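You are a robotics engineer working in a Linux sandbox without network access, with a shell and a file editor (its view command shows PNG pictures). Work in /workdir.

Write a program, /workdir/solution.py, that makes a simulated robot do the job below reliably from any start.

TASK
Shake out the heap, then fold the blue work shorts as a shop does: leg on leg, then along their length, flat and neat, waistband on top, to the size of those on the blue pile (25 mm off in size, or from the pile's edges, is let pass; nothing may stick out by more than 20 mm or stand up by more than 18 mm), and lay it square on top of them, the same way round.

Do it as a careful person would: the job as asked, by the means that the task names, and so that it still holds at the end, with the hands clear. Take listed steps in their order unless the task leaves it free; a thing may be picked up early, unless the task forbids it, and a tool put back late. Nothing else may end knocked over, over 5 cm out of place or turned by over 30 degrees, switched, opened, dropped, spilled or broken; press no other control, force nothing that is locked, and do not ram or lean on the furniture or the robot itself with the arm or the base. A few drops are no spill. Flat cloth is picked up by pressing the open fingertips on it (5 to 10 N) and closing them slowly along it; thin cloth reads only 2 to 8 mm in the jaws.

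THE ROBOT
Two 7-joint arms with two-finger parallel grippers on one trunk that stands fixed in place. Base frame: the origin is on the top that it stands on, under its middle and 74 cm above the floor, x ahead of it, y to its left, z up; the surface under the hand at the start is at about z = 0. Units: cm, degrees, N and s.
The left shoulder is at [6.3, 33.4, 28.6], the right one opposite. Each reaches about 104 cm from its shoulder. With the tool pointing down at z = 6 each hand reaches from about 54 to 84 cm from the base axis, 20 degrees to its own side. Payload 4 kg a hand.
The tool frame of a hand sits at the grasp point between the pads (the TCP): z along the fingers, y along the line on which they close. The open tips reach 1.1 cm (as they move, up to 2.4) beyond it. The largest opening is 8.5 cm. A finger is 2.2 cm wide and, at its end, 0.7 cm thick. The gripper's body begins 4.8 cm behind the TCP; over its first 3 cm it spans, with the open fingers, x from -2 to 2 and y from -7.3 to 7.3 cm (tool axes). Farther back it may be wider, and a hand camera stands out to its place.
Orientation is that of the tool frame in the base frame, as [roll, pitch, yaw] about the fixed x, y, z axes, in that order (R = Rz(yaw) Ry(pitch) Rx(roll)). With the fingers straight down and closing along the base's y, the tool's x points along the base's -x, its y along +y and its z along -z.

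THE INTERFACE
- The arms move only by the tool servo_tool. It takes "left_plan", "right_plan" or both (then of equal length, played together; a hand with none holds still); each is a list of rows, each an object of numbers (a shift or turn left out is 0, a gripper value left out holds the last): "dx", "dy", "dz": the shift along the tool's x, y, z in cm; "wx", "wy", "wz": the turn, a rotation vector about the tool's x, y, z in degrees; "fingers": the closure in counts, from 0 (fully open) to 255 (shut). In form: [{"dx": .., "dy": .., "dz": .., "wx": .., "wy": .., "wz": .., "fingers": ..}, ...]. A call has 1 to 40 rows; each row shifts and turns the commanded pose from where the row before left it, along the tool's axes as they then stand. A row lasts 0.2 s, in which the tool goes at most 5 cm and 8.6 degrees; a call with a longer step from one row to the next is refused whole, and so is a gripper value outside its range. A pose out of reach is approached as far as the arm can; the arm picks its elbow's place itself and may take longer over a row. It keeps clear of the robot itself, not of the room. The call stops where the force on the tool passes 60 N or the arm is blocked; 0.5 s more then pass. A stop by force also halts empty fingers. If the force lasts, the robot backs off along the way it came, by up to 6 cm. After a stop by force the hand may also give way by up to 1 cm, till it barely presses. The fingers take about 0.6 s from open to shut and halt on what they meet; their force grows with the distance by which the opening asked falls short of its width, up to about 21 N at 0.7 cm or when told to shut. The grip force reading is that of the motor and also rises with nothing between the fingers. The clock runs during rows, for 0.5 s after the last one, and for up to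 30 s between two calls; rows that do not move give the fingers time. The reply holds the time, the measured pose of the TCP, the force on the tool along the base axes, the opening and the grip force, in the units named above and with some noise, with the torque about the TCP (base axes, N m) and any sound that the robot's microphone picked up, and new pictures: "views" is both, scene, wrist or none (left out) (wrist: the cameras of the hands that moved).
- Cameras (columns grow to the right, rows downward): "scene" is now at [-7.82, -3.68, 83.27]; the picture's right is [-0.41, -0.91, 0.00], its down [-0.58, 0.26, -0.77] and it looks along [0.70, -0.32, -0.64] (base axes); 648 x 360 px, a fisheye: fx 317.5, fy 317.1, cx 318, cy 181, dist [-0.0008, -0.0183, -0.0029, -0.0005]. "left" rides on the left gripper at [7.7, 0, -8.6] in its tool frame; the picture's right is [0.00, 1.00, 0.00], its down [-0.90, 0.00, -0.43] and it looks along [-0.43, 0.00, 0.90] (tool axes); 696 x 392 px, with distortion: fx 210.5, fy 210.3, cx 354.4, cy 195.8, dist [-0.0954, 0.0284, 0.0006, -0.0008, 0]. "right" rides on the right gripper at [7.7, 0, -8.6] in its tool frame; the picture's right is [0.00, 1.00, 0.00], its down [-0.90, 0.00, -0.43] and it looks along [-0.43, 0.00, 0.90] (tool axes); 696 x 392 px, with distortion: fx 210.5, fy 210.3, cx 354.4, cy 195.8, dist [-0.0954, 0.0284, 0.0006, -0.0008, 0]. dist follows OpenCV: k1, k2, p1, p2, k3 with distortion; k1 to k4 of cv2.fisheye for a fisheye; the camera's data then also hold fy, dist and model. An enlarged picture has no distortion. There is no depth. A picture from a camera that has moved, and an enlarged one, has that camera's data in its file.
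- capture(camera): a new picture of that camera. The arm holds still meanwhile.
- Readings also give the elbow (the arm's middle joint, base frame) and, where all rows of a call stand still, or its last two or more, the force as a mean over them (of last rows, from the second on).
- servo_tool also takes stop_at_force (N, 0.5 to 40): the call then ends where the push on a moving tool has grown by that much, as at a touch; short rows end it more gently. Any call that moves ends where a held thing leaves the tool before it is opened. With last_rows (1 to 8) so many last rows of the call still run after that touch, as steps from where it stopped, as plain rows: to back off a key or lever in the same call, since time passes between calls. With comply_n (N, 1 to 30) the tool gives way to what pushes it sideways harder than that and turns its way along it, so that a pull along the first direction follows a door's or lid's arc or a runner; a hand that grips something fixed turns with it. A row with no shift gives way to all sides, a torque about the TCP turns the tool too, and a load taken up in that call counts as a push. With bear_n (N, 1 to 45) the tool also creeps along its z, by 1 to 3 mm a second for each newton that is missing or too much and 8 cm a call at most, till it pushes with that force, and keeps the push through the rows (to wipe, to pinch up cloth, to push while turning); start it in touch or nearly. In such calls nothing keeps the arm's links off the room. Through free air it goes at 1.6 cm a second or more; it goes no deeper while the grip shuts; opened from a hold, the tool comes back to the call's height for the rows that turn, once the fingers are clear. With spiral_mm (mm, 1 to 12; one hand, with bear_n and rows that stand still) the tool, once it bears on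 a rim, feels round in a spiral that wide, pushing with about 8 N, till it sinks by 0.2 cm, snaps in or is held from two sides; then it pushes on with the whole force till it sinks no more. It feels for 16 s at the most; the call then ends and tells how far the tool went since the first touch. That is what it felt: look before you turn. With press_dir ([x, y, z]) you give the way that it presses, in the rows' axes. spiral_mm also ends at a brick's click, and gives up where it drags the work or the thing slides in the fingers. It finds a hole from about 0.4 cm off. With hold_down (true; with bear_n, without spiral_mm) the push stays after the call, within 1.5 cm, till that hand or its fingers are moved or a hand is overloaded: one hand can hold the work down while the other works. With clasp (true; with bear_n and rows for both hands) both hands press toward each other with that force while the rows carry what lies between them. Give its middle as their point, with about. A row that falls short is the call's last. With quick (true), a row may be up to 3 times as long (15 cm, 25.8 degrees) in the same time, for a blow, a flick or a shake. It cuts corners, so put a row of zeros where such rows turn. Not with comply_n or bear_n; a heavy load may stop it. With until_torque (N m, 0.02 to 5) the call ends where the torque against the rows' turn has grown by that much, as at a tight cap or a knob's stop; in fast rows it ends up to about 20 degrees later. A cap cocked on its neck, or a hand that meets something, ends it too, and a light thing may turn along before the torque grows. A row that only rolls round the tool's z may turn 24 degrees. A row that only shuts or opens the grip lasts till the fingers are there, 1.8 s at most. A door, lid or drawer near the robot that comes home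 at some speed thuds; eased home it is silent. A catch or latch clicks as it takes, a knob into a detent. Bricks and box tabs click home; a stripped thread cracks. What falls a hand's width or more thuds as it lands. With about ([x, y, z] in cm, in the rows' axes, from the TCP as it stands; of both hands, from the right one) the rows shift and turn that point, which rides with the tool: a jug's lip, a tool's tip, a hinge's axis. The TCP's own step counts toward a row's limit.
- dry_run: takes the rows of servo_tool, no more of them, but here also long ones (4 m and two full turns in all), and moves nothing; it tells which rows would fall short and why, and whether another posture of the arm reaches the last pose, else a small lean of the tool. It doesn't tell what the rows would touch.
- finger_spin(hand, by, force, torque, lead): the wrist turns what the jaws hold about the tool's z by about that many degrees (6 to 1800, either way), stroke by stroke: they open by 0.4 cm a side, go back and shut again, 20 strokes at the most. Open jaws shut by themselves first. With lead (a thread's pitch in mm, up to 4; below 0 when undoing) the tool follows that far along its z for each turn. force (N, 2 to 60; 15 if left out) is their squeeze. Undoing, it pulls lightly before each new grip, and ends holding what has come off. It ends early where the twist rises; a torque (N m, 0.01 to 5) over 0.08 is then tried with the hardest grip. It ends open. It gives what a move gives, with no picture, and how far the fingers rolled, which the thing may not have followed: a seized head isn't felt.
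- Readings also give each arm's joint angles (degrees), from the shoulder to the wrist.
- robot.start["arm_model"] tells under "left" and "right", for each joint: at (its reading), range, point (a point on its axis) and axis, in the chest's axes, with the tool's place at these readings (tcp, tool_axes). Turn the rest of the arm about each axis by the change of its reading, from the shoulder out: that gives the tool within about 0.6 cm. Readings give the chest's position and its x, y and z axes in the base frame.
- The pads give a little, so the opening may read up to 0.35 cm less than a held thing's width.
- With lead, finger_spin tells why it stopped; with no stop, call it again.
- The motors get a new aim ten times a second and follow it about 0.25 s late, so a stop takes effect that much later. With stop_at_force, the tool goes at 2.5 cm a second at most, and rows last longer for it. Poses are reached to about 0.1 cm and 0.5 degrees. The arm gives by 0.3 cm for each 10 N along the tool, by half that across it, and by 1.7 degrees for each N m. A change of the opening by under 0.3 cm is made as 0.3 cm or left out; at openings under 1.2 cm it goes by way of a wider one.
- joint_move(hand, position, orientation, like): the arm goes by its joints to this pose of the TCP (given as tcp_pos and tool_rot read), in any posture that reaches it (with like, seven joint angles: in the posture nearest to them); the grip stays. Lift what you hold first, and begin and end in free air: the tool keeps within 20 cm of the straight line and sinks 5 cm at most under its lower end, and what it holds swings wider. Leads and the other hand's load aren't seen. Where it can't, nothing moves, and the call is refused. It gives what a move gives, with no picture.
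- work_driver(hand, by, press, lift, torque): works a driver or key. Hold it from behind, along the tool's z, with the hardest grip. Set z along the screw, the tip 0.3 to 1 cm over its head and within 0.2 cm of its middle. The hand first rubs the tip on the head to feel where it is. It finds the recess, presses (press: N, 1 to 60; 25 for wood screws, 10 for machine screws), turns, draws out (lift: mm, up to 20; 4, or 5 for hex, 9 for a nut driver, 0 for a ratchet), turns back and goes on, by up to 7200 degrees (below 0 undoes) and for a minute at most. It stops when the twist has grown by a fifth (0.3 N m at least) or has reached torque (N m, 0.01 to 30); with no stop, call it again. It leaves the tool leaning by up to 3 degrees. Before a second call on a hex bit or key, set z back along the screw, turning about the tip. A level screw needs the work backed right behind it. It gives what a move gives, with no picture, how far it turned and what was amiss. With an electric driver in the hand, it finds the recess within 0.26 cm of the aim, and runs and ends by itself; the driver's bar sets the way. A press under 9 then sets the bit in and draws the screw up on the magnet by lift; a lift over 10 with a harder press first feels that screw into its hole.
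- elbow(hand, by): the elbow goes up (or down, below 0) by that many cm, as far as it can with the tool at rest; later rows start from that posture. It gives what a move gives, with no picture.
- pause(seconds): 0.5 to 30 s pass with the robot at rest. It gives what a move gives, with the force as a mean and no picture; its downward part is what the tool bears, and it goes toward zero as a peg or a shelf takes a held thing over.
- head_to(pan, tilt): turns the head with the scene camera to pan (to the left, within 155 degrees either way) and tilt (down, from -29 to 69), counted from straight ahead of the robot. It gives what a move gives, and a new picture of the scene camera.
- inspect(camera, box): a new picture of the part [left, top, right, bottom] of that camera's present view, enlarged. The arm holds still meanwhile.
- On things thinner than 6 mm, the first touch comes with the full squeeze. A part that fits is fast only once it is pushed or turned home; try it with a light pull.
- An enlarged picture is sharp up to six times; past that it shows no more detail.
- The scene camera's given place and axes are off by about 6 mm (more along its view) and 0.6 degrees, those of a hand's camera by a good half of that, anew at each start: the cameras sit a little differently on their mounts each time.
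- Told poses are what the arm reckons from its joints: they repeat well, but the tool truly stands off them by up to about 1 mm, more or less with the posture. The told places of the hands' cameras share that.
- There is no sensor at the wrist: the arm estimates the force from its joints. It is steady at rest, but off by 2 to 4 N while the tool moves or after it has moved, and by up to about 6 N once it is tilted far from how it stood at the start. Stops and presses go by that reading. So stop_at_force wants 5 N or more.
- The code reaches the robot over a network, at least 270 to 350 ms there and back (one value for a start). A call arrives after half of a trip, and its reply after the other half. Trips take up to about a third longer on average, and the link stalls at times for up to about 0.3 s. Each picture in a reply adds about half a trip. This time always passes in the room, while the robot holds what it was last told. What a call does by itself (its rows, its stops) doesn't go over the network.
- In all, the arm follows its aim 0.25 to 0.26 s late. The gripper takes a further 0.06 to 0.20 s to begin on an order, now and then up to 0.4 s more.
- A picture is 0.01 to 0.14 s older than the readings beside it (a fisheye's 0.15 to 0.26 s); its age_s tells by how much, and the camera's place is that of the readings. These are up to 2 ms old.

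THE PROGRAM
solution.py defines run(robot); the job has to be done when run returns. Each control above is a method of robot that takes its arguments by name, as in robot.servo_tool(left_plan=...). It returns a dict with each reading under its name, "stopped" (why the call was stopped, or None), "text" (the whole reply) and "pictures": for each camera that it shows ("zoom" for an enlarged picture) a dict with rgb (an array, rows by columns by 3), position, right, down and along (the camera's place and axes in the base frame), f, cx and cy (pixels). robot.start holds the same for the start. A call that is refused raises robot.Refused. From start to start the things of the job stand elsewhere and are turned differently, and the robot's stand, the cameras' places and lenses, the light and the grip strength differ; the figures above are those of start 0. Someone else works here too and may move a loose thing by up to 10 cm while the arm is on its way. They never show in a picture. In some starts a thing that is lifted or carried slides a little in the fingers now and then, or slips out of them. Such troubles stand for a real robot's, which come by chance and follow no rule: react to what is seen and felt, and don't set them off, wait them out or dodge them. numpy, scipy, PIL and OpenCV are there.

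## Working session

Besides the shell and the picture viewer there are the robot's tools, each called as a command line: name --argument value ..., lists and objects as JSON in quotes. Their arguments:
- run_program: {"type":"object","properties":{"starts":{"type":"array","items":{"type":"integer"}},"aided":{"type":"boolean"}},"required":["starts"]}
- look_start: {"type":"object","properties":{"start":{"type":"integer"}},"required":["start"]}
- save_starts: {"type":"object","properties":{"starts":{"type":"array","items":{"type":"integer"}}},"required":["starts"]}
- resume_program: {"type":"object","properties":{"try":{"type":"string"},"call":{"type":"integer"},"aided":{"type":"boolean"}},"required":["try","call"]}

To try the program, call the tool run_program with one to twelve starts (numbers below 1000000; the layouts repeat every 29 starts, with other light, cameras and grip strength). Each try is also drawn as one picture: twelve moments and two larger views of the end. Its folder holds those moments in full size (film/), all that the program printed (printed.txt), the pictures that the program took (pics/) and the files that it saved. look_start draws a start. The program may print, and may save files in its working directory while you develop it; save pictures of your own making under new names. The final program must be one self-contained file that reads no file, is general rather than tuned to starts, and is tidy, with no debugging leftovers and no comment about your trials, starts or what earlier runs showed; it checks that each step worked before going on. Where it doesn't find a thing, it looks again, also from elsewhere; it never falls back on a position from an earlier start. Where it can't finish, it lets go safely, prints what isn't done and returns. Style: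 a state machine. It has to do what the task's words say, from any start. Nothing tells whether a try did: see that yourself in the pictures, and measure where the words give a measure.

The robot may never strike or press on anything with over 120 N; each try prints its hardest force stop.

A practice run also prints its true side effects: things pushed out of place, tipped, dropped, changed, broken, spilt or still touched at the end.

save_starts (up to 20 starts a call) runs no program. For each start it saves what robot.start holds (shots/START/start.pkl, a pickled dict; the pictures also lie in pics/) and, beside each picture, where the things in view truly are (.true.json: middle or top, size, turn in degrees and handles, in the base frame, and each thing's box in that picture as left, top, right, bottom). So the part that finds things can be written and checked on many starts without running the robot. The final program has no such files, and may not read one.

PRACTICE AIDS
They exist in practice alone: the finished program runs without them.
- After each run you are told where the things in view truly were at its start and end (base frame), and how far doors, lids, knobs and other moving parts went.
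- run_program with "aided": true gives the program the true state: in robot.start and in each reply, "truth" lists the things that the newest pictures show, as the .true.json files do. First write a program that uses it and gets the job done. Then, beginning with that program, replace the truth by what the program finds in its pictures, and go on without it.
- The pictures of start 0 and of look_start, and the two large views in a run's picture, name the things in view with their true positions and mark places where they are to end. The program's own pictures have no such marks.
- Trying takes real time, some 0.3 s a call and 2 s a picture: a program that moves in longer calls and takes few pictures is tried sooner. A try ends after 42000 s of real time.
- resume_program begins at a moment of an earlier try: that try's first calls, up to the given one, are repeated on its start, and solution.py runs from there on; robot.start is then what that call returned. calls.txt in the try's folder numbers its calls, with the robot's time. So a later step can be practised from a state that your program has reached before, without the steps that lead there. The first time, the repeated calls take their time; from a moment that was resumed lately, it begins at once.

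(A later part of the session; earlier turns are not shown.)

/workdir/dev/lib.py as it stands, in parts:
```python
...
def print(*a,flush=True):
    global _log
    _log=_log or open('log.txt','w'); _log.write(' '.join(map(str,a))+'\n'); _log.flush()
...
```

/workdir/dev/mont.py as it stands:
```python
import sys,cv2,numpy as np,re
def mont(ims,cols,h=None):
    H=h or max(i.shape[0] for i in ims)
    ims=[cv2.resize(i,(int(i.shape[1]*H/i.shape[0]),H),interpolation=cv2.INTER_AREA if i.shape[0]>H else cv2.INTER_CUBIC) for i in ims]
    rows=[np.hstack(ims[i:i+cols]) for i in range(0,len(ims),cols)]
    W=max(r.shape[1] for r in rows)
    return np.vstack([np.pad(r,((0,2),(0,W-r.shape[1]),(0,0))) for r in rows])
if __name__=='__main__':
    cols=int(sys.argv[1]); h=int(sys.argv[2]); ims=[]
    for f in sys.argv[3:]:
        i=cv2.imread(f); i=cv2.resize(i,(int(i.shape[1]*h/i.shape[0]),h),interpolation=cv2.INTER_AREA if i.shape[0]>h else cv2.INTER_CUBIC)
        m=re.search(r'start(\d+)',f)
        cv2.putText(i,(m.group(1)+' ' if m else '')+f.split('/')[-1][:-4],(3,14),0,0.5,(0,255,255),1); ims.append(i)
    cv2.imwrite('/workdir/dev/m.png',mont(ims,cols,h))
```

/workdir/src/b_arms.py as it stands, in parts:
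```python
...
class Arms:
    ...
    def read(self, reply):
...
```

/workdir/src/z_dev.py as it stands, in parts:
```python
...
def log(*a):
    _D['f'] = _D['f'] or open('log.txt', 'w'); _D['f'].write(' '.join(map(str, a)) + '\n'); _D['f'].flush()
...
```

```bash
cd /workdir; python3 - <<'E'
import re,glob,json,numpy as np
for d in sorted(glob.glob('runs/035_start*')):
    L=open(d+'/log.txt').read().split('\n')
    for i,l in enumerate(L):
        if l.startswith(('show pair','show apex')):
            P=[np.array(json.loads(p))[:2] for h,p in re.findall(r'\| ([lr]) (\[[^]]*\]) F',l)]
            C=np.array(json.loads(L[i+1][5:].split(' neck')[0])); nk=np.array(json.loads(L[i+1].split('neck ')[1].split(' top')[0]))
            ax=(P[0]-P[1])/np.linalg.norm(P[0]-P[1]); w=np.array([ax[1],-ax[0]]); m=(P[0]+P[1])/2
            print(d[-7:],l[5:9],'span %.0f'%np.linalg.norm(P[0]-P[1]),[(int((c[:2]-m)@w),int((c[:2]-m)@ax),int(c[2])) for c in list(C)+[nk]])
E
for s in 2 5 11 15 16 28 3 10; do grep -h "^pinch\|^== " runs/035_start$s/log.txt | awk '{printf "%s ", ($1=="==")?$2:$3}'; echo; done
```

```text
start10 apex span 52 [(-3, 27, 7), (-2, -27, 11), (-18, 1, 0), (-2, 20, 3), (-8, 17, 1)]
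start10 pair span 43 [(0, -21, 13), (0, 21, 10), (-18, 20, 1), (-24, -14, 1), (-22, 3, 0)]
start11 apex span 49 [(0, 23, 10), (-28, -11, 0), (0, -25, 9), (2, -1, 0), (0, -10, 0)]
start11 pair span 46 [(0, 22, 10), (-1, -23, 13), (-26, -11, 0), (-17, 22, 0), (-24, 6, 0)]
start15 apex span 52 [(-26, -9, 1), (-3, 26, 13), (-7, -13, 1), (-1, -25, 5), (0, -25, 9)]
start15 pair span 46 [(-2, -22, 12), (-3, 22, 13), (-29, 18, 0), (-30, -18, 1), (-30, -1, 0)]
start16 pair span 52 [(2, 26, 11), (2, -30, 11), (-12, -19, 0), (-12, 17, 0), (-13, 0, 0)]
start17 apex span 52 [(-2, 25, 13), (-1, -25, 11), (-17, 0, 0), (0, 26, 15), (-6, 15, 4)]
_start2 pair span 51 [(0, 24, 10), (0, -22, 11), (-9, -19, 0), (-10, 18, 0), (-9, 0, 0)]
start21 apex span 52 [(-2, 23, 10), (-1, -25, 14), (-11, 6, 0), (-2, 27, 12), (-3, 19, 6)]
start21 apex span 52 [(-2, 23, 10), (-1, -25, 14), (-11, 6, 1), (-2, 27, 12), (-1, 20, 5)]
start21 apex span 44 [(-30, 0, 0), (-1, -21, 14), (-3, 22, 14), (-15, 33, 1), (0, 26, 3)]
start21 apex span 49 [(-4, 28, 4), (-1, -24, 14), (-3, -4, 0), (-15, 29, 1), (-11, 12, 0)]
start27 apex span 48 [(0, 24, 12), (-1, -26, 12), (-5, 5, 0), (-2, 23, 13), (-6, 18, 3)]
start27 apex span 48 [(0, 24, 12), (-1, -26, 11), (-6, 5, 0), (-2, 23, 13), (-5, 18, 3)]
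start27 apex span 52 [(0, 26, 12), (-1, -25, 14), (-7, 7, 0), (-2, 25, 13), (-5, 19, 3)]
start27 apex span 52 [(-1, 26, 12), (-1, -25, 14), (-7, 7, 0), (-2, 25, 13), (-6, 19, 3)]
start28 apex span 52 [(-20, -19, 1), (-3, 25, 12), (-10, -12, 2), (-2, -23, 9), (-1, -22, 7)]
start28 pair span 50 [(-2, -24, 15), (-3, 25, 13), (-32, 16, 0), (-31, -20, 1), (-32, -3, 0)]
_start3 apex span 50 [(2, 24, 10), (0, -24, 11), (-6, -9, 0), (-10, 15, 0), (-16, 6, 0)]
_start3 apex span 50 [(2, 24, 10), (0, -24, 11), (-5, -9, 0), (-9, 14, 0), (-13, 5, 0)]
_start3 apex span 44 [(-22, 8, 1), (0, -21, 11), (0, 16, 0), (-6, 21, 4), (-2, 23, 13)]
_start3 apex span 44 [(3, 21, 15), (0, -20, 11), (-9, -1, 0), (-32, 12, 0), (-26, -5, 0)]
_start3 pair span 52 [(3, 25, 15), (0, -26, 14), (-22, -22, 0), (-31, 11, 0), (-27, -5, 1)]
_start5 pair span 48 [(-1, -24, 12), (-3, 27, 7), (-21, 22, 0), (-23, -15, 1), (-22, 2, 0)]
_start8 apex span 45 [(-10, -16, 0), (-2, 21, 10), (-6, -2, 1), (0, -22, 12), (1, -16, 6)]
_start8 apex span 44 [(-7, -20, 8), (-2, 21, 10), (-7, 13, 0), (-16, -10, 0), (-12, 6, 0)]
_start8 apex span 44 [(0, -22, 0), (-2, 20, 10), (-2, -1, 0), (-3, -21, 13), (-4, -12, 2)]
_start8 apex span 44 [(0, -23, 0), (-1, 20, 9), (-2, 0, 0), (-3, -21, 13), (-4, -12, 2)]
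look_round take_heap 50.1 take_tail 72.1 take_tail 103.2 lay_pair lay_open 123.8 
look_round take_heap 44.7 take_tail 68.1 take_tail 93.3 lay_pair lay_open 114.7 
look_round take_heap 41.5 take_tail 69.7 take_tail 101.5 lay_pair 122.1 lay_pair lay_open 145.0 
look_round take_heap 50.2 take_tail 77.1 take_tail 111.2 lay_pair 136.5 lay_pair lay_open 158.9 
look_round take_heap 47.8 take_tail 71.5 take_tail 100.3 lay_pair lay_open 129.1 
look_round take_heap 48.7 take_tail 80.3 take_tail 105.1 lay_pair 127.2 lay_pair lay_open 147.0 
look_round take_heap 42.6 take_tail 65.0 take_tail 89.5 lay_pair lay_pair 121.6 lay_pair 143.0 lay_pair take_tail 182.5 lay_pair lay_open 203.2 
look_round take_heap 42.9 take_tail 65.8 take_tail 89.4 lay_pair 109.0 lay_pair recover take_tail 146.6 take_tail 172.4 lay_pair lay_open 192.7 
```

```bash
cd /workdir; python3 dev/mont.py 4 420 runs/035_start{2,16,5,11,15,28}/*pair* runs/035_start{11,28}/*apex*; grep -A1 "^show pair" runs/035_start{2,16}/log.txt | cut -c1-330; grep -n "" runs/035_start2/calls.txt | sed -n '50,75p' | cut -c1-200
```

```text
runs/035_start2/log.txt:show pair t 115.0 cpu 1579 | l [45.1,16.8,13.0,44.9,0.1,-0.1] F[0,-1,0] w0.49 J[1,29,-30,104,18,52,-84] | r [81.5,-19.5,13.0,45.0,15.0,2.5] F[0,0,0] w0.43 J[9,61,-2,36,3,68,34]
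runs/035_start2/log.txt-   T [[46.2, 15.8, 10.3], [79.6, -16.7, 11.5], [70.3, -22.4, 0.4], [42.8, 4.4, 0.1]] neck [56.8, -8.1, 0.2] top 16.3 open 0.4 box [[85.1, -18.4], [45.8, 20.7], [40.1, 3.2], [68.1, -26.3]]
--
runs/035_start16/log.txt:show pair t 113.1 cpu 1685 | l [47.9,13.8,13.0,50.4,0.0,-0.0] F[1,-1,0] w0.73 J[24,30,-1,97,1,53,-76] | r [88.0,-19.7,13.0,50.0,24.8,4.1] F[-2,0,0] w0.53 J[9,64,0,34,0,57,41]
runs/035_start16/log.txt-   T [[49.6, 15.7, 11.3], [93.1, -20.2, 11.8], [74.8, -24.7, 0.4], [46.2, -1.5, 0.9]] neck [59.7, -14.0, 0.2] top 16.5 open 0.37 box [[94.1, -19.0], [49.6, 17.6], [46.1, -1.4], [74.8, -24.7]]
50:50 150.6 s inspect
51:51 153.8 s servo_tool
52:52 156.7 s servo_tool
53:53 157.9 s servo_tool
54:54 158.2 s inspect
55:55 163.2 s servo_tool
56:56 163.5 s inspect
57:57 167.0 s servo_tool
58:58 171.7 s servo_tool
59:59 172.1 s inspect
60:60 177.2 s servo_tool
61:61 180.1 s servo_tool
62:62 182.1 s servo_tool
63:63 185.4 s servo_tool
64:64 185.7 s inspect
65:65 190.3 s servo_tool
66:66 193.1 s servo_tool
67:67 194.3 s servo_tool
68:68 201.8 s servo_tool
69:69 202.1 s inspect
70:70 207.4 s servo_tool
71:71 210.9 s servo_tool
72:72 211.2 s inspect
73:73 214.3 s servo_tool
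74:74 220.1 s servo_tool
75:75 220.4 s inspect
```

View /workdir/dev/m.png

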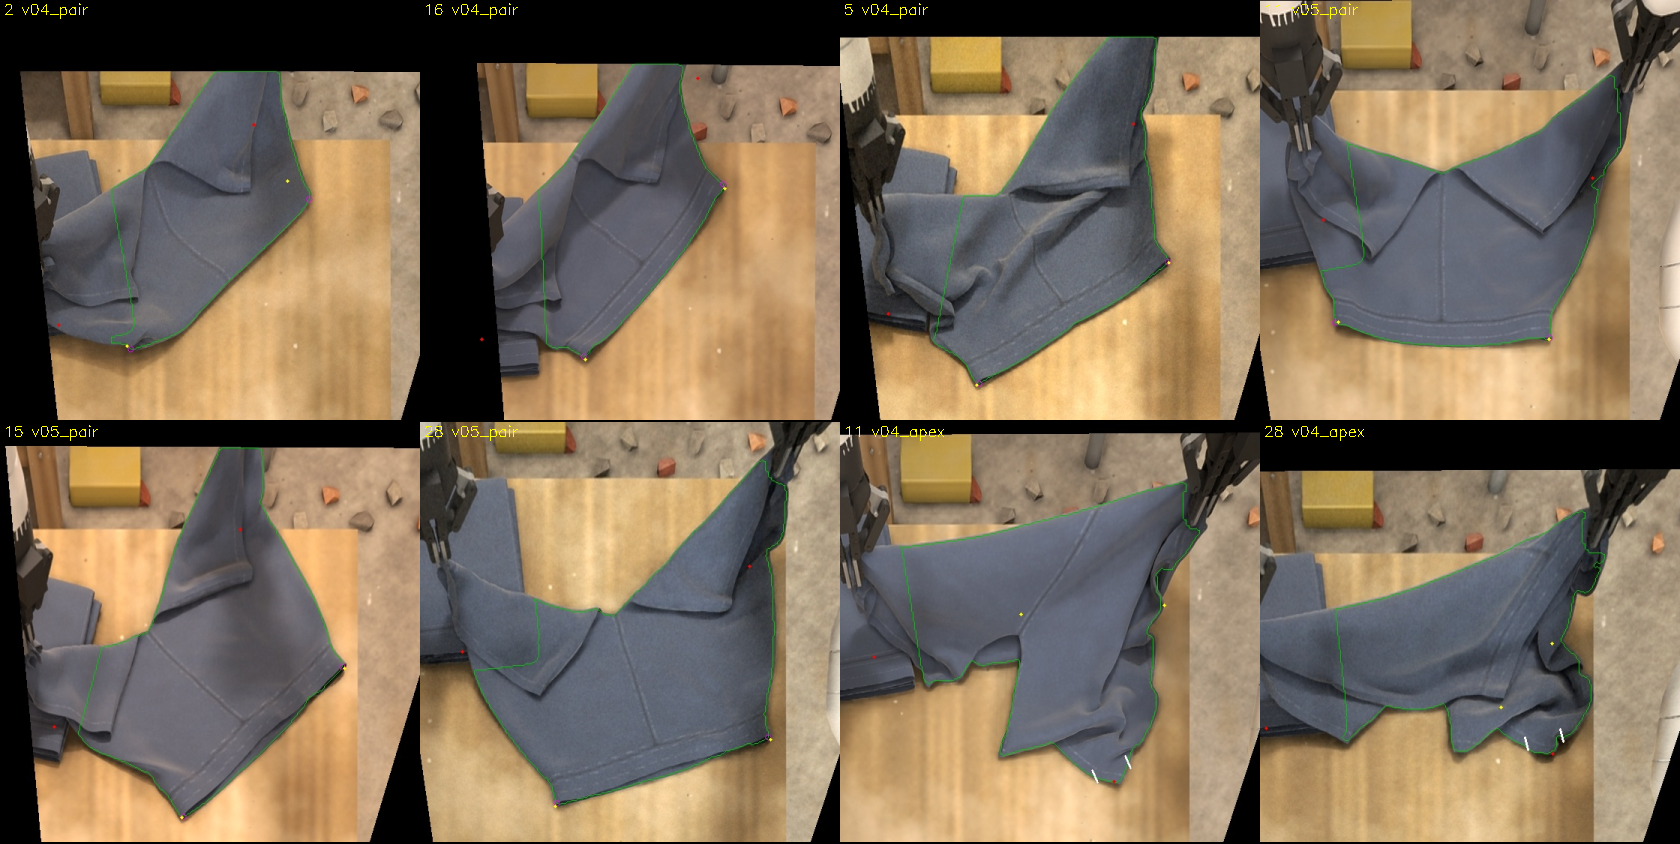

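```bash
cd /workdir; ls src_old exp; grep -n -B8 -A14 "stop_at_force" src_old/*.py | head -90; grep -h -i "taut" runs/0[12]*/log.txt | cut -c1-260 | head -40
```

```text
exp:
head.py
mk.sh
see.sh
x1.py
x10.py
x11.py
x12.py
x13.py
x14.py
x2.py
x3.py
x4.py
x5.py
x6.py
x7.py
x8.py
x9.py

src_old:
a_geo.py
b_arms.py
c_eye.py
d_job.py
variants.py
z_dev.py
src_old/b_arms.py-255-        self.play({hand: [raised(self.poses[hand], -stroke), self.poses[hand]] * 2 + [self.poses[hand]] * 2
src_old/b_arms.py-256-                   for hand in hands}, quick=True)
src_old/b_arms.py-257-
src_old/b_arms.py-258-    def stretch(self, most):
src_old/b_arms.py-259-        """Draws the hands apart till the cloth is taut, and tells their distance."""
src_old/b_arms.py-260-        way = unit(self.xy("left") - self.xy("right")) * max(most - self.span(), 1) / 2
src_old/b_arms.py-261-        rows = int(np.ceil(np.linalg.norm(way) / 1.0))
src_old/b_arms.py-262-        self.play({hand: [shifted(self.poses[hand], SIDE[hand] * way * (i + 1) / rows) for i in range(rows)]
src_old/b_arms.py:263:                   for hand in HANDS}, stop_at_force=6)
src_old/b_arms.py-264-        note('taut %.1f' % self.span())  #DEV
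src_old/b_arms.py-265-        return self.span()
taut 42.1 n 5 cpu 124 t 101.1 | l [50.0, 16.0, 65.7] F[1, -1, 0] w0.44 | r [50.2, -26.1, 65.8] F[2, 2, -2] w0.48
taut 31.4 n 17 cpu 517 t 143.2 | l [48.4, 10.6, 59.8] F[0, -1, -1] w0.4 | r [48.2, -20.8, 59.8] F[0, -1, -2] w0.44
taut 57.4 t 93.8 cpu 1252 | l [50.3, 32.1, 54.2, -15.7, 15.9, -1.8] F[-2, -6, 0] w0.88 | r [35.3, -23.3, 53.8, -14.3, 13.5, 5.6] F[3, 2, -1] w0.71
taut 47.1 t 103.3 cpu 1406 | l [54.9, 30.5, 54.0, -35.4, 16.6, -1.8] F[-1, -4, -2] w0.79 | r [28.2, -8.2, 53.6, -34.2, 9.1, 11.4] F[3, 4, -2] w0.53
taut 55.9 t 190.5 cpu 2392 | l [57.6, 34.3, 54.0, -35.2, 17.7, -0.7] F[-2, -3, 1] w0.43 | r [25.4, -11.4, 53.6, -35.1, 9.7, 10.5] F[1, 2, -2] w0.68
taut 28.5 t 222.8 cpu 2891 | l [41.4, 11.5, 62.9, -10.2, 23.6, -16.1] F[1, -3, -1] w0.29 | r [36.4, -16.6, 62.9, -9.7, 24.4, 16.0] F[1, 3, -2] w0.89
taut 50.5 t 93.6 cpu 1366 | l [49.4, 29.9, 54.0, -15.8, 15.5, -2.4] F[-1, -5, -1] w0.67 | r [36.3, -18.9, 53.7, -14.4, 12.1, 6.8] F[1, 5, 0] w0.44
taut 54.6 t 167.6 cpu 2273 | l [49.9, 31.8, 54.1, -15.5, 15.8, -1.4] F[-1, -6, -1] w0.48 | r [35.7, -21.0, 53.6, -14.2, 13.3, 6.6] F[1, 5, -2] w0.67
taut 42.9 t 203.7 cpu 2728 | l [34.7, 12.6, 62.5, 14.7, 21.5, -18.7] F[2, -6, -2] w0.44 | r [46.7, -28.5, 62.7, 15.6, 25.9, 8.2] F[-1, 6, -3] w0.55
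taut 57.3 t 100.4 cpu 1484 | l [48.9, 35.5, 54.2, -10.4, 14.5, -0.7] F[0, -5, -1] w0.8 | r [39.0, -20.9, 53.7, -9.3, 13.4, 6.0] F[1, 5, -2] w0.52
taut 28.2 t 133.2 cpu 1928 | l [39.3, 8.5, 62.8, 4.5, 22.6, -17.4] F[0, -3, 0] w0.88 | r [41.5, -19.6, 62.3, 5.7, 25.8, 10.1] F[2, 3, -2] w0.48
taut 58.2 t 91.2 cpu 1072 | l [36.3, 46.0, 54.1, -0.7, 14.4, 3.8] F[-1, -7, -2] w0.49 | r [36.2, -12.2, 53.7, 0.4, 10.6, 10.2] F[0, 4, -3] w0.43
taut 38.7 t 121.5 cpu 1529 | l [41.1, 14.6, 62.7, -0.5, 23.9, -15.8] F[-1, -5, -1] w0.51 | r [41.6, -24.1, 62.5, 0.5, 25.5, 10.4] F[-2, 4, -2] w0.65
taut 48.4 t 209.4 cpu 2726 | l [36.0, 41.2, 54.0, -0.8, 14.3, 3.1] F[-1, -4, -1] w1.05 | r [35.9, -7.2, 53.7, 0.6, 10.9, 10.1] F[-2, 3, -2] w0.76
taut 55.3 t 115.0 cpu 1686 | l [61.8, 29.3, 54.0, -45.6, 21.6, -2.8] F[-3, -3, -1] w0.72 | r [22.6, -9.8, 53.9, -44.3, 8.4, 12.5] F[4, 5, -1] w0.51
taut 56.7 t 96.9 cpu 1204 | l [48.8, 34.4, 53.8, -10.4, 14.9, -1.3] F[-2, -4, 0] w0.53 | r [39.0, -21.5, 53.7, -9.3, 13.5, 5.9] F[1, 5, -2] w0.48
taut 35.1 t 131.5 cpu 1675 | l [36.9, 10.6, 62.5, 9.7, 22.4, -17.8] F[-1, -4, -2] w0.36 | r [43.1, -24.0, 62.4, 10.5, 26.5, 9.0] F[0, 4, -2] w0.48
taut 56.2 t 87.7 cpu 1153 | l [36.2, 45.1, 54.0, -0.7, 14.3, 3.2] F[-2, -5, -1] w0.81 | r [36.1, -11.2, 53.6, -0.1, 11.2, 9.8] F[1, 2, -2] w0.52
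taut 37.2 t 117.0 cpu 1574 | l [41.1, 14.3, 62.6, -0.1, 24.0, -15.6] F[-1, -3, 1] w0.37 | r [41.3, -22.9, 62.7, 0.0, 25.8, 9.9] F[0, 3, -2] w0.7
taut 53.5 t 208.6 cpu 2556 | l [36.1, 43.7, 53.9, -0.4, 14.5, 3.8] F[1, -2, -1] w0.59 | r [35.9, -9.7, 53.6, 0.2, 11.1, 10.1] F[0, 3, -2] w0.67
taut 34.0 t 238.4 cpu 2925 | l [41.1, 12.4, 62.5, -0.8, 23.3, -15.8] F[-2, -3, 0] w0.37 | r [41.0, -21.6, 62.6, 0.5, 26.2, 10.4] F[0, 3, -3] w0.63
taut 41.1 t 97.2 cpu 1426 | l [48.4, 23.4, 54.3, -10.8, 15.4, -3.7] F[-1, -5, -1] w0.72 | r [41.2, -17.1, 53.8, -9.9, 13.3, 6.4] F[2, 6, -3] w0.68
taut 60.6 t 174.0 cpu 2284 | l [50.3, 33.4, 53.9, -10.5, 15.6, -1.9] F[1, -3, -4] w0.75 | r [39.7, -26.2, 53.7, -9.0, 13.9, 4.5] F[1, 5, -1] w0.53
taut 39.0 t 209.3 cpu 2722 | l [34.1, 7.6, 62.6, 20.0, 20.0, -20.2] F[3, -4, -4] w0.35 | r [47.2, -29.2, 62.4, 20.5, 28.0, 5.9] F[0, 4, 0] w0.53
taut 57.1 t 89.8 cpu 1145 | l [50.0, 33.5, 54.1, -10.6, 15.5, -1.4] F[-1, -6, -3] w0.62 | r [39.8, -22.6, 53.8, -9.6, 13.8, 5.5] F[1, 5, -2] w0.74
taut 29.3 t 118.2 cpu 1539 | l [37.8, 6.7, 62.8, 9.6, 21.5, -18.5] F[2, -4, -2] w0.86 | r [42.6, -22.3, 62.5, 10.6, 26.5, 8.2] F[0, 4, -2] w0.51
taut 56.9 t 184.2 cpu 2343 | l [50.0, 33.5, 54.0, -10.7, 15.7, -1.3] F[-2, -5, -3] w0.43 | r [40.0, -22.5, 53.6, -9.6, 13.8, 5.3] F[2, 5, -2] w0.43
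taut 38.2 t 220.6 cpu 2803 | l [36.4, 10.9, 62.6, 9.5, 22.3, -18.5] F[1, -3, -3] w0.62 | r [43.7, -26.6, 62.6, 9.9, 26.3, 8.2] F[0, 4, -1] w0.47
taut 33.8 t 143.7 cpu 234 | l [42.1,11.8,55.8,19.9,15.1,-8.9] F[-3,-4,-2] w0.27 J[22,8,-11,49,2,106,-52] | r [30.3,-20.0,55.8,-60.1,15.7,9.2] F[1,2,-2] w0.35 J[99,-20,34,69,23,111,-114]
```

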